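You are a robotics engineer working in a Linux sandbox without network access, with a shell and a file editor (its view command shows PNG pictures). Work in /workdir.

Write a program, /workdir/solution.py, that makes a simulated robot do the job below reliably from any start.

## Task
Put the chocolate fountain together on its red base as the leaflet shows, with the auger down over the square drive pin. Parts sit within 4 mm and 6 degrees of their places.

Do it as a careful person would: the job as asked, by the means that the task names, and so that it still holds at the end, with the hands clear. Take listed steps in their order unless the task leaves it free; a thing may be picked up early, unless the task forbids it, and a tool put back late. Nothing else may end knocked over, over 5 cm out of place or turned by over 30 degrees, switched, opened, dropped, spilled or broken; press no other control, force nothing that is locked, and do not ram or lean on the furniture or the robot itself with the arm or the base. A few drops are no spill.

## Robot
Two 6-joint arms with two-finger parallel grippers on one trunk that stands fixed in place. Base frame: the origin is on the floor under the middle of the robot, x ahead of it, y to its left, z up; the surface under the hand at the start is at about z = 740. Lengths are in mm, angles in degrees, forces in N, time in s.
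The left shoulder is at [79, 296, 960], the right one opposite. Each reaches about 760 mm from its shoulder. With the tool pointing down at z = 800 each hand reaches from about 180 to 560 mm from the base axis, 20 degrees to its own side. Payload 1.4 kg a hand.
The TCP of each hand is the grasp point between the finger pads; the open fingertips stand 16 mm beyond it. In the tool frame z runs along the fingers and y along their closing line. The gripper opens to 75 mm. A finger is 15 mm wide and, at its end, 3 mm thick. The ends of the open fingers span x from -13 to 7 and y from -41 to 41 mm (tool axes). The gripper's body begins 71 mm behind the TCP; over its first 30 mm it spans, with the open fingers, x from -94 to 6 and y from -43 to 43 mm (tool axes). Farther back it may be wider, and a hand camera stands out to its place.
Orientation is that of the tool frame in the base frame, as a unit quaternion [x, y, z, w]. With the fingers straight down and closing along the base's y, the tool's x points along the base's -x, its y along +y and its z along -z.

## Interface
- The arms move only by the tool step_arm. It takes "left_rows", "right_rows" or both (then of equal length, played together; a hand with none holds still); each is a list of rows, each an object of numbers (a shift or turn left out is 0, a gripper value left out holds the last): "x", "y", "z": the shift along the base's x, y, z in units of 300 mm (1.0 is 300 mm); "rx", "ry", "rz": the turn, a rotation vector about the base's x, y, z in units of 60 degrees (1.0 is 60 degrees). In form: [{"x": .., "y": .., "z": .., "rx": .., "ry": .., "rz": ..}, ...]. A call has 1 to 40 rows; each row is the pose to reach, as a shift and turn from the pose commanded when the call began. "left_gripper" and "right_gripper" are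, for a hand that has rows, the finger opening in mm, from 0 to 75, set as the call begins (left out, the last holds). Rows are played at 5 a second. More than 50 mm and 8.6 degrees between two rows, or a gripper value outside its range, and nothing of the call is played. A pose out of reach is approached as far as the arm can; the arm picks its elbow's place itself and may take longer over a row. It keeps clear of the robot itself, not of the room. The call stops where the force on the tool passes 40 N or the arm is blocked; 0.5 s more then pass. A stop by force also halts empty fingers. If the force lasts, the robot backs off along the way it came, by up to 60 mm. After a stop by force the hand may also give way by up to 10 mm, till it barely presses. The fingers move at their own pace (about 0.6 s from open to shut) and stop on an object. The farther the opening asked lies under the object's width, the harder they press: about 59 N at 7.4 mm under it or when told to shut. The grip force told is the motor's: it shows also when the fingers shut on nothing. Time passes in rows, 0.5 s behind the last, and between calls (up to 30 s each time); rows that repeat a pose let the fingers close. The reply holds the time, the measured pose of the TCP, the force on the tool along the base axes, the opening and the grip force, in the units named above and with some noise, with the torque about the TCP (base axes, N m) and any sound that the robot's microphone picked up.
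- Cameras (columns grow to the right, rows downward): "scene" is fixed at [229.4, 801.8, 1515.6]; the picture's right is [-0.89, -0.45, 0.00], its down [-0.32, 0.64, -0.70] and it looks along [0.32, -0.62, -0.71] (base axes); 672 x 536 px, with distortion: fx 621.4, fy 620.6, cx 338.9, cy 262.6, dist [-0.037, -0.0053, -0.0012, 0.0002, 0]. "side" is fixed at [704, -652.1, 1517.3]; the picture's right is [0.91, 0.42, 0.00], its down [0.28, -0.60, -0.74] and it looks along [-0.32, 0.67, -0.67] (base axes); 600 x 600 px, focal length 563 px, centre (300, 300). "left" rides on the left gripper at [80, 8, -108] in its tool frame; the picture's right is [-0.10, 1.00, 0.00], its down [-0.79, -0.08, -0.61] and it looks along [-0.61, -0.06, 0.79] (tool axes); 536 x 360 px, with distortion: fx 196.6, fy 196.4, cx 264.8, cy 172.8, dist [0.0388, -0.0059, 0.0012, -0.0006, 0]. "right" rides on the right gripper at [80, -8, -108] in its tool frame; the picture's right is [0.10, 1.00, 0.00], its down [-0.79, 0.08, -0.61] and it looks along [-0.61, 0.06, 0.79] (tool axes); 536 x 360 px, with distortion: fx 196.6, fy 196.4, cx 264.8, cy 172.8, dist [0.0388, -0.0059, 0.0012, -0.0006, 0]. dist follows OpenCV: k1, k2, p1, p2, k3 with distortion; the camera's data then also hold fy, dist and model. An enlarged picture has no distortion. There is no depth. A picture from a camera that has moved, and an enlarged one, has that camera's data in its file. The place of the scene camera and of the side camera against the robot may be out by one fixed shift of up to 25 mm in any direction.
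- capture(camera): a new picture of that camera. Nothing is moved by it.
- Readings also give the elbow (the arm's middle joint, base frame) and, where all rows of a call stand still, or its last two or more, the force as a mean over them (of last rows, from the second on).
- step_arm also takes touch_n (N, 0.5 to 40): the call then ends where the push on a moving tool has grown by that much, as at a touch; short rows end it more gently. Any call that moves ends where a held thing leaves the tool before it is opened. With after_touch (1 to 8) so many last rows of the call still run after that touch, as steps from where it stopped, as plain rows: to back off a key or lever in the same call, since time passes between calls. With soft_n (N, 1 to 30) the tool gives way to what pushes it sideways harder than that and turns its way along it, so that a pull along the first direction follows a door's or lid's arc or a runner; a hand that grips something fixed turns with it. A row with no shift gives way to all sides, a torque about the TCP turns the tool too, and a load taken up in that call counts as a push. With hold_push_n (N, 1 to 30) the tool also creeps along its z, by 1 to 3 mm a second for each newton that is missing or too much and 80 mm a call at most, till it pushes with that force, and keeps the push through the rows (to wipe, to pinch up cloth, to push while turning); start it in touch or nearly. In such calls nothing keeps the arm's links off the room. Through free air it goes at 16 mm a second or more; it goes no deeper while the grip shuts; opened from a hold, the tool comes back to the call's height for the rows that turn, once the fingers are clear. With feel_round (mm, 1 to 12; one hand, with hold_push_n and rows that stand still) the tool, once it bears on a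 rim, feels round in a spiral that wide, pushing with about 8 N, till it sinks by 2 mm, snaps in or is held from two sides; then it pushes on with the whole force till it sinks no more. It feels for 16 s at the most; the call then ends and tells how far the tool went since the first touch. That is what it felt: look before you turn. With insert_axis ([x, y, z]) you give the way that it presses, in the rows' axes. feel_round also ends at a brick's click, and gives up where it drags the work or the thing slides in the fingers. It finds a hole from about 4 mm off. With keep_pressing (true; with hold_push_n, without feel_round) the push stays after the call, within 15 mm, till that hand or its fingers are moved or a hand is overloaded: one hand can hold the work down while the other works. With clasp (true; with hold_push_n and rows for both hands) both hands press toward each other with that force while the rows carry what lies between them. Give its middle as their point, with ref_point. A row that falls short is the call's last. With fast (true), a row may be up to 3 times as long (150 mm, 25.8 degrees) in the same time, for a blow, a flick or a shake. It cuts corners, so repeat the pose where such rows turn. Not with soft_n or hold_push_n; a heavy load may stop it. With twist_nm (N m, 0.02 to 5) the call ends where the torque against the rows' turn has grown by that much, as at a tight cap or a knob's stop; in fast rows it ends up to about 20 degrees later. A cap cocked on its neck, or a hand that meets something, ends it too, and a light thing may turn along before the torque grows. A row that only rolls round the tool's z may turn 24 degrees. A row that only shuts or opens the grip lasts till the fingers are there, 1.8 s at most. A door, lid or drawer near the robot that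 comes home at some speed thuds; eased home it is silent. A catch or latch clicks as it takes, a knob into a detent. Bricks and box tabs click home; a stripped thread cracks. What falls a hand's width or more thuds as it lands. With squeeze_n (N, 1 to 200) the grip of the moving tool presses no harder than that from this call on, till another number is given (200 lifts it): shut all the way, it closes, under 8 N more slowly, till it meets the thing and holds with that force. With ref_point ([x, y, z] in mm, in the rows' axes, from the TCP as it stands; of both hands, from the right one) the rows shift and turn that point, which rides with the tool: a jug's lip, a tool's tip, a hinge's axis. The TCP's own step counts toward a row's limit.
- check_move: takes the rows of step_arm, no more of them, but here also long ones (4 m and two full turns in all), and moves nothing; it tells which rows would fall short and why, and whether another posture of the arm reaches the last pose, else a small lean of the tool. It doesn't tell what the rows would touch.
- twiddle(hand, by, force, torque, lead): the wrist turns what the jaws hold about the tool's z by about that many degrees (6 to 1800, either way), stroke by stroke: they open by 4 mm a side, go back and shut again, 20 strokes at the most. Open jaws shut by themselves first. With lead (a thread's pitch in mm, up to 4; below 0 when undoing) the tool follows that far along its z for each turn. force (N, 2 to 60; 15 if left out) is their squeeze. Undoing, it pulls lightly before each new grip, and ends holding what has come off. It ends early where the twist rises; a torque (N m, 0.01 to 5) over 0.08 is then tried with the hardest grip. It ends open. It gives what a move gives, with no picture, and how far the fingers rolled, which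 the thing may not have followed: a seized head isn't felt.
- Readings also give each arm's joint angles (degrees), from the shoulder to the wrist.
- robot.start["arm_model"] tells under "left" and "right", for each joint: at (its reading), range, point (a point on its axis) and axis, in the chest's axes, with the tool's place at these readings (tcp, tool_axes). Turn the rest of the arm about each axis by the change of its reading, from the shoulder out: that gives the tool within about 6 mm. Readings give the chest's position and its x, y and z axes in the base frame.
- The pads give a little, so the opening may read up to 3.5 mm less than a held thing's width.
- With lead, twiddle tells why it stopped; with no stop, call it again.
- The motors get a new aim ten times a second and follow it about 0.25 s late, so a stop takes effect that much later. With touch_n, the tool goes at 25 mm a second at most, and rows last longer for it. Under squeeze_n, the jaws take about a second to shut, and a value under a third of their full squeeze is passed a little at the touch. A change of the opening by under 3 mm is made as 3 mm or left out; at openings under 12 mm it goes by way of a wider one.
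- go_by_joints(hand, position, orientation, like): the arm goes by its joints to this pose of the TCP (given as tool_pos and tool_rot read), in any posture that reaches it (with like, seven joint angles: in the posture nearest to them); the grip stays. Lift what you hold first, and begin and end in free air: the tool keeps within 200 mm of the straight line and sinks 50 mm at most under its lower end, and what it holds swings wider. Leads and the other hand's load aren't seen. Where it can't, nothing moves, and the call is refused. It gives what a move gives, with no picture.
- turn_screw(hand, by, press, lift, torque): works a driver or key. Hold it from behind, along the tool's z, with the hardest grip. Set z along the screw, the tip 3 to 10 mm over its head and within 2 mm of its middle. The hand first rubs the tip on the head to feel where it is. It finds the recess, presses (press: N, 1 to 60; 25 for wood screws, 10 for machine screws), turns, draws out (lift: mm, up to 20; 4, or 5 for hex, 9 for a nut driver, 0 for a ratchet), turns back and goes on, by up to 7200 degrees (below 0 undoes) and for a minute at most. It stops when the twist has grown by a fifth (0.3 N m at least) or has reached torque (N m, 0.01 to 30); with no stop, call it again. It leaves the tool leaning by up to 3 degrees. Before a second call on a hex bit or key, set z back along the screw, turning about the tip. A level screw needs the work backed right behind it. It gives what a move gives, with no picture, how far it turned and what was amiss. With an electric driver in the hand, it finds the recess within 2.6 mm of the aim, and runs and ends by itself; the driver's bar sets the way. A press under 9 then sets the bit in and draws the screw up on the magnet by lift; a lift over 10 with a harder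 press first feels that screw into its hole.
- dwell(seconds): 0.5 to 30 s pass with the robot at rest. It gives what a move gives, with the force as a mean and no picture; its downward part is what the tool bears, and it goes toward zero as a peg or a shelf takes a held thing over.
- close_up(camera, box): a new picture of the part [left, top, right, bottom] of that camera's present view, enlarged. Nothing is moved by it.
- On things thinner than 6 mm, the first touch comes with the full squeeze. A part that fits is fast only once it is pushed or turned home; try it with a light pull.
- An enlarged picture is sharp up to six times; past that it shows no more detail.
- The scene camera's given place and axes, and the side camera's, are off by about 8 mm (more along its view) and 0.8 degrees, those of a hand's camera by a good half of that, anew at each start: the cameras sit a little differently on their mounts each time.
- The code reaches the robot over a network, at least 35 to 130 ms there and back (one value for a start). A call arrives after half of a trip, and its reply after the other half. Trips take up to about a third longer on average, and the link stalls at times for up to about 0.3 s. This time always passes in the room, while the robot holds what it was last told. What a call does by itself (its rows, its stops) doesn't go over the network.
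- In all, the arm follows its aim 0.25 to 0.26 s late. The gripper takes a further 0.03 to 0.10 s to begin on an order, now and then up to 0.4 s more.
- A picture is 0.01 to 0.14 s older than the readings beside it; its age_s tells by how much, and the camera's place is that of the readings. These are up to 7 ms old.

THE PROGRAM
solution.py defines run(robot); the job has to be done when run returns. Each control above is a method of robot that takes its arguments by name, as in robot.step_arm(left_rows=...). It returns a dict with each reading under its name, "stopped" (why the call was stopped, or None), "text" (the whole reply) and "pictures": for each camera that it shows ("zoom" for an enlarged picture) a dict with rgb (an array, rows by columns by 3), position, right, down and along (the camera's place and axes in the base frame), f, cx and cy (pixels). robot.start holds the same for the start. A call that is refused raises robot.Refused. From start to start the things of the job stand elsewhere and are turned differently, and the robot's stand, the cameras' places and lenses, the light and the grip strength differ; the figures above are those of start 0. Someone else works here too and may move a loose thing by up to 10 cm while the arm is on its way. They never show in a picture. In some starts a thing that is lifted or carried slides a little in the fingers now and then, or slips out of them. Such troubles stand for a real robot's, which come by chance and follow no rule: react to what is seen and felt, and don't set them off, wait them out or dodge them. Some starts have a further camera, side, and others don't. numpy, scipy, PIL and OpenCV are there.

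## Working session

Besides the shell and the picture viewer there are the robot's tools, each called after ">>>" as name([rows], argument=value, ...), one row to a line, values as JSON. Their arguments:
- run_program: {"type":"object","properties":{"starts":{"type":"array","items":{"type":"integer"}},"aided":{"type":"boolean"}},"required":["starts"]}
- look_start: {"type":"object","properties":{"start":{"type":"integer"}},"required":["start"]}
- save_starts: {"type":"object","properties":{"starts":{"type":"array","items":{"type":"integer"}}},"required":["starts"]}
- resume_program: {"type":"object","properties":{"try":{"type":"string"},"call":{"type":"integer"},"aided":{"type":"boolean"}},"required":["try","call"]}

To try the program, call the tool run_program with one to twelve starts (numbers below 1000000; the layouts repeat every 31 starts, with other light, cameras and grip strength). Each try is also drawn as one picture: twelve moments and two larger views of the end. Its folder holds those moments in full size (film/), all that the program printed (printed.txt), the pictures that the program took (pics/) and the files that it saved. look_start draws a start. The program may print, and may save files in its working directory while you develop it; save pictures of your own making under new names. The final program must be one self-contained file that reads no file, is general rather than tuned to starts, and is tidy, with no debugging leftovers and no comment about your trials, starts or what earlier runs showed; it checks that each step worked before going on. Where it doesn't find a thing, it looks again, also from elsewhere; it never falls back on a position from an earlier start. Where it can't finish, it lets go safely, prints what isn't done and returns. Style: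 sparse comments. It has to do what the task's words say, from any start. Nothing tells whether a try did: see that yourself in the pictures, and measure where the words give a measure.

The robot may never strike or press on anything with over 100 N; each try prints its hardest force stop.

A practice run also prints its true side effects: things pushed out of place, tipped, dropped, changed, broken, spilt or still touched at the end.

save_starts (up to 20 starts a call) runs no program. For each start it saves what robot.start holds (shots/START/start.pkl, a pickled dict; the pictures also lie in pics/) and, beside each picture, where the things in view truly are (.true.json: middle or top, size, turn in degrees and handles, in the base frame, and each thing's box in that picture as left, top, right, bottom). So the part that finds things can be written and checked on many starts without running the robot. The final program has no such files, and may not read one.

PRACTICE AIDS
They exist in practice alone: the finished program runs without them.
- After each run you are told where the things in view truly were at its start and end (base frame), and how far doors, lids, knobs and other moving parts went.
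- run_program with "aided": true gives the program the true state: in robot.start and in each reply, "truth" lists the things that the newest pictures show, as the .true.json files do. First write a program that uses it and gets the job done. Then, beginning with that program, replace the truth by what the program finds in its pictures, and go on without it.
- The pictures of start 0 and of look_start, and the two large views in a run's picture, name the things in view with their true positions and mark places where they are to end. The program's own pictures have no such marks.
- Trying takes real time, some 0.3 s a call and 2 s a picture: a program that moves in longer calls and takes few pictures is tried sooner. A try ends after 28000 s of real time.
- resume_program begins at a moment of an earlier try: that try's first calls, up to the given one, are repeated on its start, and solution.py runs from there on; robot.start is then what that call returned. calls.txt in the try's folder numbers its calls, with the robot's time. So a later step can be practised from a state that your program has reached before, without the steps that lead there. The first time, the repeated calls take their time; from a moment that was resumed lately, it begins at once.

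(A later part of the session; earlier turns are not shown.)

```bash
cd /workdir/runs; n=$(grep -n 'TROUBLE the auger' 018_start90/log.txt | head -1 | cut -d: -f1); sed -n "$((n-125)),$((n-60))p" 018_start90/log.txt | cut -c1-170;  sed -n "$((n+3)),$((n+50))p" 018_start90/log.txt | cut -c1-170
```

```text
 95  mv l 5r [0. 0. 0.] err [ 4.3 -0.9  1.7] [-0.2 -0.9  0.2] F [ 0 -1  1] st [ 0.8  0.  -0.9] op 74.9
 96  mv l 4r [-23.9   5.8  70.1] err [ 0.3  0.5 -2.6] [-0. -0. -0.] F [ 4 -1  1] st [ 0.6 -0.5  1.7] op 74.9
100 pic 33 left x1.7 bo80/79/s0n20 ba37/19/s1n3 lati80/26/s1n4 le89/33/s2n4 lotu71/81/s1n2 pebl78/58/s1n2
100 pic 34 scene x4.2 bo72/76/s1n11 !ba40/66/s11n2
100 pic 35 right x2.6 bo61/96/s1n10 ba49/68/s1n4 au58/64/s0n2 lotu56/46/s0n1 shtu67/29/s0n1 pebl81/45/s0n1
100   off [ 0.3 -0.2 -0.5] rot [ 0.2 -0.1  0. ] sd [0.18, 0.23, 0.22] misfit 0.25
100 STATE bowl cpu 26 auger [ 6.9 -3.8  0.4] yaw -70.2; base [ 7.1 -2.6  0.1]; bowl [ 7.4 -2.  -0.4]; crown [ 6.1 -3.2  0. ]; large tier [ 6.  -2.7 -0.1]; leaflet [835 -5
102 pic 36 scene x1.0 bo68/75/s1n1 le81/78/s1n3 ba49/66/s0n0 lati64/100/s0n0 au84/100/s0n0 smti71/100/s0n1 lotu68/100/s0n0 !pebl78/51/s0n0 shtu70/100/s0n0 cr57/100/s0n0
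102 ===== auger None
102  route r 24 gap 63 slack 16
103  mv r 24r [ -73.8 -527.1   82.5] err [ 1.5  1.6 -2.1] [-0.2  0.2  0.2] F [ 0 -2  2] st [-0.4 -0.8  1.1] op 74.9
103  route l 1 gap 54 slack 32
104  mv l 1r [-3.4  0.1  6.7] err [ 0.3 -0.5  2.1] [ 0.1 -0.5  0.2] F [ 0  0 -1] st [ 0.2 -0.3 -0.4] op 74.9
106 pic 37 left x1.0 bo77/77/s1n8 !ba52/19/s0n0 lati73/49/s1n2 le82/40/s2n1 lotu69/83/s0n1 !shtu54/21/s0n0 smti74/100/s1n2 !pebl63/59/s0n0 !cr56/31/s0n0
108 pic 38 left x6.0 pi83/100/s3n8
108 STATE pin cpu 28 auger [ 6.9 -4.1  0.4] yaw -70.2; base [ 7.2 -2.9  0.1]; bowl [ 7.6 -2.  -0.4]; crown [ 6.1 -3.4  0. ]; large tier [ 6.1 -2.9 -0.1]; leaflet [835 -54
110 pic 39 scene x1.0 bo77/91/s1n1 le80/78/s1n3 ba57/62/s0n0 lati69/100/s0n0 au83/100/s0n0 smti69/100/s0n0 lotu69/100/s0n0 !pebl81/51/s0n0 shtu70/100/s0n0 cr57/100/s0n0
110 ===== auger None
110 plan -14.7 left [25 70  0]
110  route l 14 gap 17 slack 14
111  mv l 14r [371.8  51.1 -18.4] err [0.5 2.3 0.6] [ 0.1  0.5 -0.3] F [-4  0  1] st [-0.4 -2.8 -1. ] op 74.9
114 pic 40 left x1.0 au76/68/s2n11 le59/33/s1n4
114 pic 41 scene x1.0 bo74/98/s1n1 le80/78/s1n2 ba58/62/s0n0 lati70/100/s0n0 au82/94/s0n0 smti68/100/s0n0 lotu66/100/s0n0 !pebl76/51/s0n0 shtu69/100/s0n0 cr54/100/s0n0
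116 pic 42 left x2.1 au79/67/s2n10
117  mv l 4r [ 28.1  -4.6 -57.1] err [1.5 0.2 6.4] [ 0.4 -0.6  0. ] F [-3  0  1] st [-1.3 -2.4 -7.2] op 74.9
119 pic 43 left x1.5 au82/96/s2n11 pebl91/16/s1n4
120  mv l 1r [ -0.    0.1 -13.3] err [-0.9 -0.5 -5.6] [-0.   0.6 -0. ] F [-8  1  2] st [ 0.2 -1.7 -1.3] op 74.9
121  mv l 1r [0.8 0.5 5.6] err [-0.4  0.7 -3.7] [0. 0. 0.] F [1 0 0] st [ 0.6 -2.3  2.4] op 74.9
122  mv l 1r [ 0.4 -0.7 -1.3] err [-0.1  0.3  1. ] [-0. -0. -0.] F [-8  0  1] st [ 0.7 -2.6  1.4] op 74.9
124 pic 44 left x1.5 au79/100/s2n9 pebl61/48/s4n6
125  mv l 1r [ 0.5  0.1 -1.4] err [0.9 0.3 2.9] [ 0.  -0.2  0.1] F [-6  1  2] st [-0.2 -2.3 -1.8] op 74.9
126  mv l 1r [-0.9 -0.3 -2.9] err [ 0.1 -0.5  1.2] [-0.1  0.1 -0.1] F [-7  0  2] st [-0.3 -1.8 -3. ] op 74.9
127  mv l 1r [-0.1  0.5 -1.2] err [ 0.1  0.1 -0.4] [0. 0. 0.] F [0 0 1] st [-0.4 -1.9 -2.6] op 74.9
127 grip miss [0.4 0.1 0.2]
128  mv l 5r [0. 0. 0.] err [-0.  -0.2  0.5] [-0.3 -0.2  0.2] F [0 0 0] st [-0.4 -1.7 -3.1] op 23.6
128 inhand [72.7  0.  23.4] tilt [77. -0.] spin -69.6
129    TRUE auger [799.0, 244.0, 825.0] [752.0, 899.0] tilt 1 yaw -72.0
129    TRUE peg block [799.0, 244.0, 755.0] [740.0, 770.0] tilt 0 yaw -72.0
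129  mv l 2r [ 0. -0. 12.] err [ -1.8   0.4 -10. ] [0.1 0.5 0.1] F [ 8 -1 -3] st [ 1.4 -2.1  6.9] op 23.6
130    TRUE auger [800.0, 243.0, 834.0] [761.0, 907.0] tilt 1 yaw -72.0
130  mv l 2r [ 1.8 -0.4 12. ] err [-0.7 -0.2 -3.6] [ 0.1  0.7 -0.1] F [ 6  0 -2] st [ 2.2 -1.9 10.5] op 23.6
131    TRUE auger [802.0, 243.0, 847.0] [774.0, 920.0] tilt 0 yaw -72.0
131  mv l 2r [ 0.8  0.1 12. ] err [ 0.6 -0.7  0.9] [-0. -0. -0.] F [ 7  0 -2] st [ 1.5 -1.2  9.6] op 23.6
132    TRUE auger [802.0, 243.0, 863.0] [789.0, 936.0] tilt 1 yaw -72.0
132  mv l 2r [-0.6  0.7 12. ] err [0.8 0.1 3. ] [-0.1 -0.6 -0.1] F [2 0 0] st [ 0.7 -1.3  6.6] op 23.6
134 pic 45 left x1.3 au79/96/s1n19 le58/27/s1n7
134 inhand [72.3 -0.7 24.3] tilt [76.9  0.5] spin -70.5
136 pic 46 scene x1.0 bo71/98/s1n1 le80/78/s1n2 ba56/62/s0n0 lati72/100/s0n0 au79/78/s1n3 smti68/100/s0n0 lotu66/100/s0n0 !pebl69/52/s1n0 shtu72/100/s0n0 cr54/100/s0n0
136 ===== auger left
136 spin score -0.8
136  route l 23 gap 26 slack 10
137    TRUE auger [424.0, 190.0, 962.0] [887.0, 1036.0] tilt 7 yaw -87.0
137  mv l 23r [-380.7  -54.7   96.6] err [ 0.5 -0.4  4.6] [ 0.1  0.2 -0.2] F [2 0 2] st [ 0.4 -0.7  2.3] op 21.3
137  route r 27 gap 54 slack 17
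138  mv r 27r [137.6 554.4 -99. ] err [-0.2 -1.9  0.8] [ 0.1  0.5 -0.1] F [-3 -1  1] st [ 0.3  1.5 -0.3] op 74.9
140 pic 47 right x1.0 bo64/97/s1n11 ba46/46/s0n2 au56/67/s1n4 le87/30/s1n5 lotu53/100/s1n2 shtu56/86/s0n1 !pebl82/39/s0n1
144 pic 48 left x1.5 !au23/91/s5n10 le75/60/s4n8 lotu82/34/s1n2
144 pic 49 scene x3.4 bo70/63/s1n5 ba67/21/s0n1 !au43/51/s6n9 shtu74/61/s1n2
144 pic 50 right x1.6 bo61/97/s1n8 ba57/22/s1n1 au50/67/s1n5 lotu62/57/s1n2 shtu61/86/s0n1 !pebl83/39/s0n1 !pi60/100/s0n0
144   off [ 0.6 -1.9 57. ] rot [ 0.1  0.3 -0. ] sd [0.67, 1.18, 0.44] misfit 28.48
145    TRUE auger [423.0, 190.0, 938.0] [863.0, 1012.0] tilt 8 yaw -87.0
145  mv l 2r [ -0.8   1.9 -25.8] err [0.  0.1 2.6] [-0.1 -0.2  0.1] F [0 0 1] st [ 0.9 -0.4  0.5] op 20.9
149 pic 51 left x1.5 bo78/21/s3n5 !au31/91/s6n11 le78/60/s3n4 lotu78/37/s2n1
149 pic 52 scene x3.7 bo75/63/s1n5 ba69/21/s0n1 !au50/38/s7n8 shtu78/40/s1n2
149 pic 53 right x1.7 bo63/95/s2n7 ba52/22/s1n1 au55/83/s1n7 lotu59/39/s1n1 shtu60/86/s0n1 !pebl82/39/s1n1 !pi60/100/s0n0
149   off [-0.5 -0.8 33.7] rot [0.7 0.4 0.2] sd [0.61, 1.11, 0.38] misfit 16.84
189    TRUE auger [423.0, 189.0, 927.0] [853.0, 1002.0] tilt 7 yaw -91.0
189  mv l 2r [ 3.7  0.2 12. ] err [-0.9 -4.2  0.3] [-0.7  0.  -1.2] F [ 0  0 -2] st [ 0.6 -2.4  4. ] op 20.9
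190    TRUE auger [422.0, 187.0, 940.0] [865.0, 1014.0] tilt 6 yaw -91.0
190  mv l 2r [-0. -0. 12.] err [-0.9 -0.8  0.5] [-0.2 -0.  -0.5] F [ 0  1 -1] st [ 1.5 -1.7  3.5] op 20.9
191    TRUE auger [422.0, 187.0, 951.0] [877.0, 1025.0] tilt 6 yaw -91.0
191  mv l 2r [ 0.9  0.8 12. ] err [ 0.  -0.8 -0.8] [-0.  0. -0.] F [ 1  0 -2] st [ 1.5 -0.9  4.3] op 20.9
193 pic 65 scene x1.0 bo75/63/s0n0 le80/78/s2n2 ba53/51/s1n0 lati62/100/s0n0 au41/33/s2n1 smti63/100/s0n0 lotu69/100/s0n0 pebl71/57/s1n0 shtu71/100/s0n0 cr55/100/s0n0
193 ===== auger left
193 spin score -1.6
193  route r 27 gap 65 slack 16
194  mv r 27r [-137.5 -552.4   98.6] err [-0.4  1.2 -3.2] [0.1 0.2 0.4] F [ 1  0 -1] st [ 0.3 -0.   2.4] op 74.9
194  route l 2 gap 29 slack 20
195    TRUE auger [422.0, 185.0, 959.0] [886.0, 1032.0] tilt 1 yaw -94.0
195  mv l 2r [ 0.3 -0.1  7.2] err [-0.7 -0.4  0.8] [-0.2  0.3 -0. ] F [-1 -1  1] st [ 2.  -0.4  3.2] op 20.5
195  route r 26 gap 56 slack 16
196  mv r 26r [ 131.9  540.4 -120.3] err [ 0.2 -2.4  2.8] [ 0.1  0.1 -0.7] F [-2 -2  1] st [ 0.1  2.4 -0.4] op 74.9
198 pic 66 right x1.0 bo54/97/s1n10 ba55/39/s1n2 au54/82/s2n3 le78/32/s1n4 lotu50/100/s1n1 shtu59/96/s1n1 !pebl83/39/s0n1
202 pic 67 left x1.5 au76/90/s1n13 !le79/58/s5n6 lotu63/36/s4n3
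202 pic 68 scene x3.4 bo70/53/s1n3 ba40/19/s0n0 au71/85/s3n9 shtu75/56/s1n1
202 pic 69 right x1.8 bo55/97/s1n8 ba64/19/s1n1 au64/81/s2n4 lotu70/28/s1n1 shtu63/87/s1n2 !pebl83/39/s1n1 !pi76/87/s1n0
202   off [-1.2 -3.6 53.4] rot [ 0.9  0.9 -0. ] sd [0.29, 0.46, 0.28] misfit 26.64
203    TRUE auger [423.0, 188.0, 938.0] [865.0, 1011.0] tilt 0 yaw -94.0
203  mv l 2r [  0.4   4.8 -22.8] err [ 0.5 -0.6  2.1] [ 0.2 -0.   0. ] F [-1  0  2] st [1.  0.7 1.2] op 20.5
204  mv l 1r [-0.6  0.3  0. ] err [ 0.4  0.6 -0.5] [-0.1  0.  -0.1] F [ 1 -1  1] st [0.6 0.1 1.7] op 20.5
205  mv l 1r [-0.3 -0.5 -0. ] err [0.3 0.5 0. ] [-0.  0. -0.] F [0 0 0] st [ 0.2 -0.4  1.7] op 20.5
206  mv l 1r [-0.3 -0.5 -0. ] err [-0.3  0.  -0.2] [-0.  0. -0.] F [-1 -1 -1] st [ 0.5 -0.4  1.9] op 20.5
210 pic 70 left x1.5 bo52/25/s2n4 au76/90/s1n13 le78/58/s3n5 lotu78/36/s2n1
210 pic 71 scene x3.7 bo73/51/s1n3 ba39/19/s0n0 au68/81/s3n9 shtu75/36/s0n1 !pi2/88/s0n0
210 pic 72 right x1.9 bo57/97/s1n7 ba67/19/s1n1 au65/88/s1n4 shtu64/88/s0n2 !pebl83/30/s1n1 !pi65/87/s0n0
210   off [ 0.1 -0.7 32.3] rot [0.3 0.1 0.4] sd [0.28, 0.41, 0.24] misfit 16.08
211    TRUE auger [422.0, 189.0, 935.0] [862.0, 1009.0] tilt 0 yaw -94.0
211  mv l 1r [-0.1  0.7 -3.3] err [ 0.3 -0.3  1.6] [-0.1 -0.2 -0.1] F [-1 -1  2] st [0.4 0.4 0.8] op 20.5
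212  mv l 1r [-0.5  0.5  0. ] err [-0.9 -0.6 -1.5] [0.  0.3 0.1] F [ 0  1 -2] st [1.2 1.  2.3] op 20.5
213  mv l 1r [1.2 0.6 0. ] err [-0.7  0.9 -0. ] [0.  0.  0.2] F [-1 -1  0] st [1.9 0.1 2.3] op 20.5
214  mv l 1r [ 0.7 -1.  -0. ] err [-0.   0.5  0. ] [-0.  -0.  -0.2] F [-1  1  1] st [ 1.9 -0.4  2.3] op 20.5
215    TRUE auger [423.0, 189.0, 931.0] [858.0, 1004.0] tilt 0 yaw -94.0
215  mv l 1r [-0.2 -0.  -4.5] err [ 1.2 -0.3  1.4] [-0.2 -0.3  0.2] F [ 0 -1  0] st [ 0.8 -0.1  0.9] op 20.5
215   off [ 1.5 -0.6 26.2] rot [-0.3 -0.3  0.2] sd [0.54, 0.62, 0.51] lag -1.7
216    TRUE auger [422.0, 189.0, 928.0] [855.0, 1001.0] tilt 0 yaw -94.0
216  mv l 1r [-1.2  0.3 -3.2] err [-0.2 -0.5  0.3] [-0.1  0.1  0. ] F [-1  0 -2] st [1.  0.3 0.6] op 20.5
216   off [-0.3 -0.7 23.2] rot [-0.1  0.1  0. ] sd [0.59, 0.66, 0.55] lag -1.1
217    TRUE auger [422.0, 190.0, 925.0] [852.0, 999.0] tilt 0 yaw -94.0
217  mv l 1r [ 0.3  0.5 -2.5] err [ 0.1 -1.3  0.1] [0.  0.1 0. ] F [ 0  0 -2] st [0.8 1.6 0.5] op 20.5
217   off [ 0.  -1.2 20.8] rot [0.  0.1 0. ] sd [0.63, 0.7, 0.6] lag -0.7
218  mv l 1r [-0.2  1.3  0. ] err [ 0.2  0.8 -0.5] [0.1 0.1 0.1] F [ 0 -1  0] st [0.7 0.8 1. ] op 20.5
218   off [ 0.1  1.  20.3] rot [0.1 0.1 0.1] sd [0.66, 0.73, 0.63] lag -1.1
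219  mv l 1r [-0.1 -0.8 -0. ] err [0.  0.8 0. ] [0.1 0.1 0.1] F [ 0 -1  0] st [ 0.6 -0.1  1. ] op 20.5
219   off [-0.   1.  20.3] rot [0.1 0.1 0.1] sd [0.66, 0.73, 0.63] lag -0.9
```

```bash
cd /workdir/runs; n=$(grep -n 'TROUBLE' 018_start68/log.txt | head -1| cut -d: -f1); sed -n "$((n-75)),$((n))p" 018_start68/log.txt | grep -v 'TRUE\|off \[.*lag\|mv l 1r' | cut -c1-170; sed -n "$((n)),$((n+220))p" 018_start68/log.txt | grep -v 'TRUE\|off \[.*lag\|mv l [12]r' | cut -c1-170 | head -70
```

```text
339 grip miss [ 1.  -0.2  0.4]
340  mv l 5r [ 0. -0.  0.] err [ 1.1 -0.6  1.2] [-0.2 -0.3  0.2] F [1 0 0] st [-1.1  0.3  1.7] op 43.0
340 inhand [30.6  0.  30.8] tilt [51.6 -0. ] spin 37.5
341  mv l 2r [ 0.1  0.1 12. ] err [-5.   3.3 -8.9] [ 1.1  1.3 -0.1] F [ 1 -1 -2] st [ 3.8 -3.  10.6] op 43.0
342  mv l 2r [ 5.  -3.2 12.1] err [-0.8  1.4 -1.4] [ 0.4  0.4 -0.1] F [ 0  0 -2] st [ 4.6 -4.5 11.9] op 43.0
343  mv l 2r [ 0.8 -1.3 12. ] err [ 1.8 -0.4  0.8] [-0.1  0.  -0.1] F [ 2 -1 -2] st [ 2.8 -4.1 11.2] op 43.0
344  mv l 2r [-1.7  0.5 12. ] err [ 0.9 -0.6  2.5] [-0.3 -0.7  0.2] F [ 1  0 -2] st [ 1.9 -3.5  8.7] op 43.0
346 pic 127 left x2.0 lati71/100/s1n21 shtu60/51/s1n7 smti77/56/s0n4 cr70/47/s1n4
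346 inhand [29.6 -0.1 30. ] tilt [51.7  0.1] spin 37.5
348 pic 128 scene x1.0 le75/96/s2n1 bo69/22/s0n0 au70/36/s0n0 smti58/100/s0n0 !lotu76/23/s0n0 shtu60/67/s0n0 !pebl68/54/s0n0
348 ===== large tier left
348 spin score -2.6
348  route l 23 gap 42 slack 25
349  mv l 23r [ 58.6 198.  229.8] err [ 1.6 -3.3  0.4] [ 0.1  0.3 -0.2] F [ 2 -1  0] st [ 0.2 -0.3  8.6] op 43.0
352 pic 129 left x2.1 lati69/100/s0n16 le86/36/s1n6
352 pic 130 scene x3.5 bo91/25/s1n2 lati64/79/s3n11 au77/45/s1n5 lotu82/38/s0n5 !pebl73/54/s5n1
352   off [  1.8  -2.5 158.5] rot [-0.   0.4 -0.4] sd [0.46, 0.83, 0.39] misfit 79.27
353  mv l 2r [ -0.5   2.8 -21.6] err [-1.3  0.1  1.2] [ 0.1 -0.   0.2] F [ 2 -1  0] st [ 1.1 -0.4  9.1] op 43.0
359 pic 131 left x2.1 lati71/100/s0n16 le87/32/s1n4
359 pic 132 scene x3.9 bo90/24/s1n2 lati74/78/s2n10 au78/26/s1n5 lotu83/38/s1n5 !pebl73/54/s6n1
359   off [  1.2   1.  137. ] rot [-0.1  0.3 -0.4] sd [0.43, 0.77, 0.38] misfit 68.52
377 pic 133 left x2.1 lati68/95/s0n16
377 pic 134 scene x6.0 lati81/54/s1n14
377   off [ 1.4  0.5 49.7] rot [-0.2 -0.1 -0.1] sd [0.47, 0.98, 0.56] misfit 24.83
377 TROUBLE the fountain is not seen 
377 TROUBLE the fountain is not seen 
384 pic 135 scene x1.0 le74/96/s2n1 bo70/25/s0n0 lati92/77/s2n3 smti56/100/s0n0 lotu69/36/s0n1 shtu64/68/s0n0 !pebl64/54/s0n0
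384 ===== large tier left
384 spin score -2.8
384  route l 3 gap 29 slack 52
385  mv l 3r [-1.6  1.3 55. ] err [-0.1 -0.   1.8] [-0.2 -0.2 -0.2] F [-4  1 -4] st [ 2.3 -0.8 10.2] op 43.0
388 pic 136 left x2.1 lati69/100/s0n16 le87/35/s1n6
388 pic 137 scene x3.5 bo90/25/s1n1 lati63/78/s2n10 au80/45/s0n6 lotu81/38/s0n5 !pebl71/54/s6n1
388   off [  1.3   0.3 160.3] rot [-0.4 -0.1 -0.5] sd [0.49, 0.91, 0.42] misfit 80.15
395 pic 138 left x2.1 lati68/100/s0n16 le86/32/s1n5
395 pic 139 scene x3.8 bo89/25/s0n2 lati74/78/s2n10 au78/27/s0n5 lotu83/38/s0n5 !pebl71/54/s6n1
395   off [  2.6   0.4 138. ] rot [-0.4 -0.  -0.6] sd [0.45, 0.84, 0.41] misfit 69.00
413 pic 140 left x2.1 lati69/95/s0n16
413 pic 141 scene x6.0 lati82/54/s1n14
413   off [ 1.7  0.5 50.2] rot [-0.2 -0.3 -1.1] sd [0.49, 1.02, 0.58] misfit 25.11
413 TROUBLE the fountain is not seen 
420 pic 142 scene x1.0 le75/96/s2n1 bo72/25/s0n0 lati90/77/s2n3 smti58/100/s0n0 lotu69/36/s0n1 shtu63/70/s0n0 !pebl65/54/s0n0
420 ===== large tier left
420 spin score -2.7
420  route l 3 gap 29 slack 52
421  mv l 3r [ 0.6  1.5 54.8] err [ 0.6 -0.1  3.1] [-0.7 -0.3  0.1] F [-5  1 -4] st [ 1.4 -1.   8.6] op 43.0
424 pic 143 left x2.1 lati67/100/s0n16 le84/41/s2n8
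424 pic 144 scene x3.5 bo91/25/s0n1 lati63/80/s2n10 au75/45/s1n6 lotu80/38/s0n5 !pebl66/54/s6n1
424   off [  2.9  -0.5 161. ] rot [-0.5 -0.3 -0.2] sd [0.48, 0.86, 0.41] misfit 80.48
428 pic 145 left x2.1 lati67/100/s0n16 le78/39/s2n5
428 pic 146 scene x3.9 bo90/25/s0n2 lati74/79/s2n10 au77/24/s0n5 lotu82/38/s0n5 !pebl68/54/s6n1
428   off [  1.5   0.2 135.9] rot [-0.3  0.2 -0.7] sd [0.45, 0.84, 0.41] misfit 67.95
445 pic 147 left x2.1 lati67/95/s0n16
445 pic 148 scene x6.0 bo86/17/s0n2 lati81/55/s1n14
445   off [ 3.1  1.2 48.9] rot [-0.1 -0.2 -0.2] sd [0.49, 1.01, 0.58] misfit 24.43
466 pic 149 left x2.1 lati60/82/s0n16
466 pic 150 scene x5.3 bo86/22/s0n2 lati71/28/s1n10 au72/18/s1n6 pebl59/22/s1n1
466   off [ 2.8 -0.4 -0.6] rot [-0.5 -0.7  0.2] sd [0.54, 1.13, 0.71] misfit 1.06
473 pic 151 left x2.1 lati57/86/s0n16
473 pic 152 scene x5.2 bo84/22/s0n2 lati72/25/s1n8 au64/26/s0n5 lotu82/16/s2n6 pebl58/22/s1n1
473   off [ 1.3  0.  -0.3] rot [-0.2 -1.9 -0.3] sd [0.53, 1.1, 0.69] misfit 0.74
480 pic 153 left x2.1 lati60/81/s0n16
480 pic 154 scene x5.3 bo87/21/s0n2 lati66/28/s1n8 au65/26/s0n6 pebl60/22/s1n1
480   off [2.5 0.6 0.4] rot [-0.2 -3.1 -0.5] sd [0.52, 1.08, 0.68] misfit 1.24
481  mv l 5r [ 0.  0. -0.] err [-0.6 -0.2  1.6] [ 0.3 -0.1  0.1] F [1 0 1] st [-1.   0.5  1. ] op 52.8
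482  mv l 5r [ 0. -0.  0.] err [-0.1  0.4 -0.2] [-0.1  0.1 -0.1] F [ 0 -1  0] st [-0.9  0.1  1.2] op 74.9
483  mv l 4r [-22.1  11.6  69.9] err [-1.5  0.9 -3.8] [0.1 0.1 0.2] F [ 0 -1 -1] st [ 0.6 -0.8  5. ] op 74.9
486 pic 155 left x2.5 bo85/17/s1n9 lati77/58/s2n17 au69/21/s0n7 lotu56/36/s2n7
486 pic 156 scene x5.2 bo88/24/s0n3 lati72/32/s1n7 au82/45/s1n5 lotu80/35/s1n5 pebl57/25/s1n1
486   off [ 1.6  0.2 -0.6] rot [ 0.1 -0.1 -0.5] sd [0.22, 0.28, 0.22] misfit 0.59
486 STATE large tier cpu 90 auger [0.7 0.2 0.3] yaw -108.0; base [1.6 0.1 0.7]; bowl [ 1.  -0.1  0.2]; crown [ 1.4 -0.7  0.1]; large tier [1.1 0.2 0.1]; leaflet [-20.8  -
488 pic 157 scene x1.0 le74/96/s2n1 bo80/24/s0n0 lati67/32/s0n0 au67/45/s0n0 smti57/100/s0n0 lotu54/35/s0n0 shtu62/71/s0n0 !pebl62/54/s0n0
488 ===== short tube None
488 relay? small tier -inf -0.3 right False
488  route l 18 gap 41 slack 15
489  mv l 18r [-268.6  311.1   65.1] err [2.3 0.3 4. ] [ 0.4 -0.  -0.1] F [ 0  0 -3] st [-2.  -1.1  1. ] op 74.9
489  route r 11 gap 44 slack 14
490  mv r 11r [ 171.5  162.3 -199.9] err [-0.6 -1.1  1.8] [ 0.1 -0.1 -0.3] F [0 0 2] st [-1.2  0.7 -2.4] op 74.9
493 pic 158 right x1.0 smti79/100/s1n11 le85/55/s2n7 bo64/37/s1n2 !ba77/23/s1n2 shtu70/96/s1n2 cr67/100/s1n3 !pebl67/52/s1n1
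493 pic 159 scene x1.0 le74/94/s2n1 bo79/81/s0n0 ba51/54/s0n0 lati81/85/s1n1 au71/45/s0n0 smti54/70/s0n0 lotu40/40/s0n0 !shtu57/16/s0n0 !pebl65/54/s0n0
495 pic 160 right x3.7 smti86/100/s1n11 le88/16/s1n5
496  mv r 4r [ 61.8   3.3 -40.2] err [-3.9 -0.6 -1.5] [0.1 0.3 0.3] F [-2 -1  0] st [ 2.7  1.2 -0.9] op 74.9
498 pic 161 right x2.6 smti81/100/s1n14
499  mv r 1r [ 3.3  0.6 -5.6] err [ 0.   0.3 -0.2] [0.  0.1 0.1] F [ 0 -1  1] st [ 2.3  0.9 -0.8] op 74.9
500  mv r 1r [ 0.  -0.3 -4.8] err [ 1.3  0.4 -0.4] [-0.  -0.1 -0. ] F [0 0 1] st [ 1.   0.5 -0.4] op 74.9
501  mv r 1r [-1.3 -0.4 -0. ] err [ 1.   0.3 -0.2] [-0.  -0.1 -0. ] F [ 0 -1 -1] st [-0.   0.3 -0.2] op 74.9
502  mv r 1r [-1.  -0.3 -0. ] err [-1.  -0.1 -1. ] [-0.   0.4  0. ] F [ 0 -1  0] st [1.  0.4 0.8] op 74.9
504 pic 162 right x2.7 smti79/100/s1n13
```

```bash
cd /workdir/dev; ls; wc -l p*.py; cat build.py; cat x_noside.py
```

```text
augs.py
ba.py
build.py
core0.py
debug.py
dv.py
e1.py
e2.py
ed.py
err_005_start0.pkl
err_005_start12.pkl
f1.py
fake.py
inj.sh
lint.py
m1.py
m2.py
m3.py
m4.py
m4b.py
m5.py
mont.py
old
ops.py
p1_shapes.py
p2_vision.py
p3_robot.py
p4_belief.py
p5_plan.py
p6_cell.py
p7_job.py
poses0.pkl
prof0.py
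rp.py
settles.py
slips.py
t.py
t1.py
t_aug.py
t_blk.py
t_err.py
t_fing.py
t_kf.py
t_lie.py
t_look.py
t_plan.py
t_scan.py
x_base.py
x_drop.py
x_inject.py
x_noside.py
z1.py
z2.py
z3.py
z4.py
z5.py
z6.py
z7.py
   238 p1_shapes.py
   264 p2_vision.py
   135 p3_robot.py
    92 p4_belief.py
   350 p5_plan.py
   557 p6_cell.py
   549 p7_job.py
    11 prof0.py
  2196 total
import sys,glob,re
src=''.join(open(f).read() for f in sorted(glob.glob('/workdir/dev/p[0-9]_*.py')))
if 'final' in sys.argv: src=''.join(l for l in src.splitlines(True) if not l.rstrip().endswith('#D'))
else: src+=open('/workdir/dev/debug.py').read()
compile(src,'solution.py','exec'); open('/workdir/solution.py','w').write(src); print(src.count('\n'),'lines')
    DBG.log('END cpu', round(time.process_time() - DBG.t0))
_run2 = run
def run(robot):
    class NoSide:
        start = dict(robot.start, pictures={k: v for k, v in robot.start['pictures'].items() if k != 'side'})
        Refused = robot.Refused
        def __getattr__(_, k): return getattr(robot, k)
    _run2(NoSide())
```

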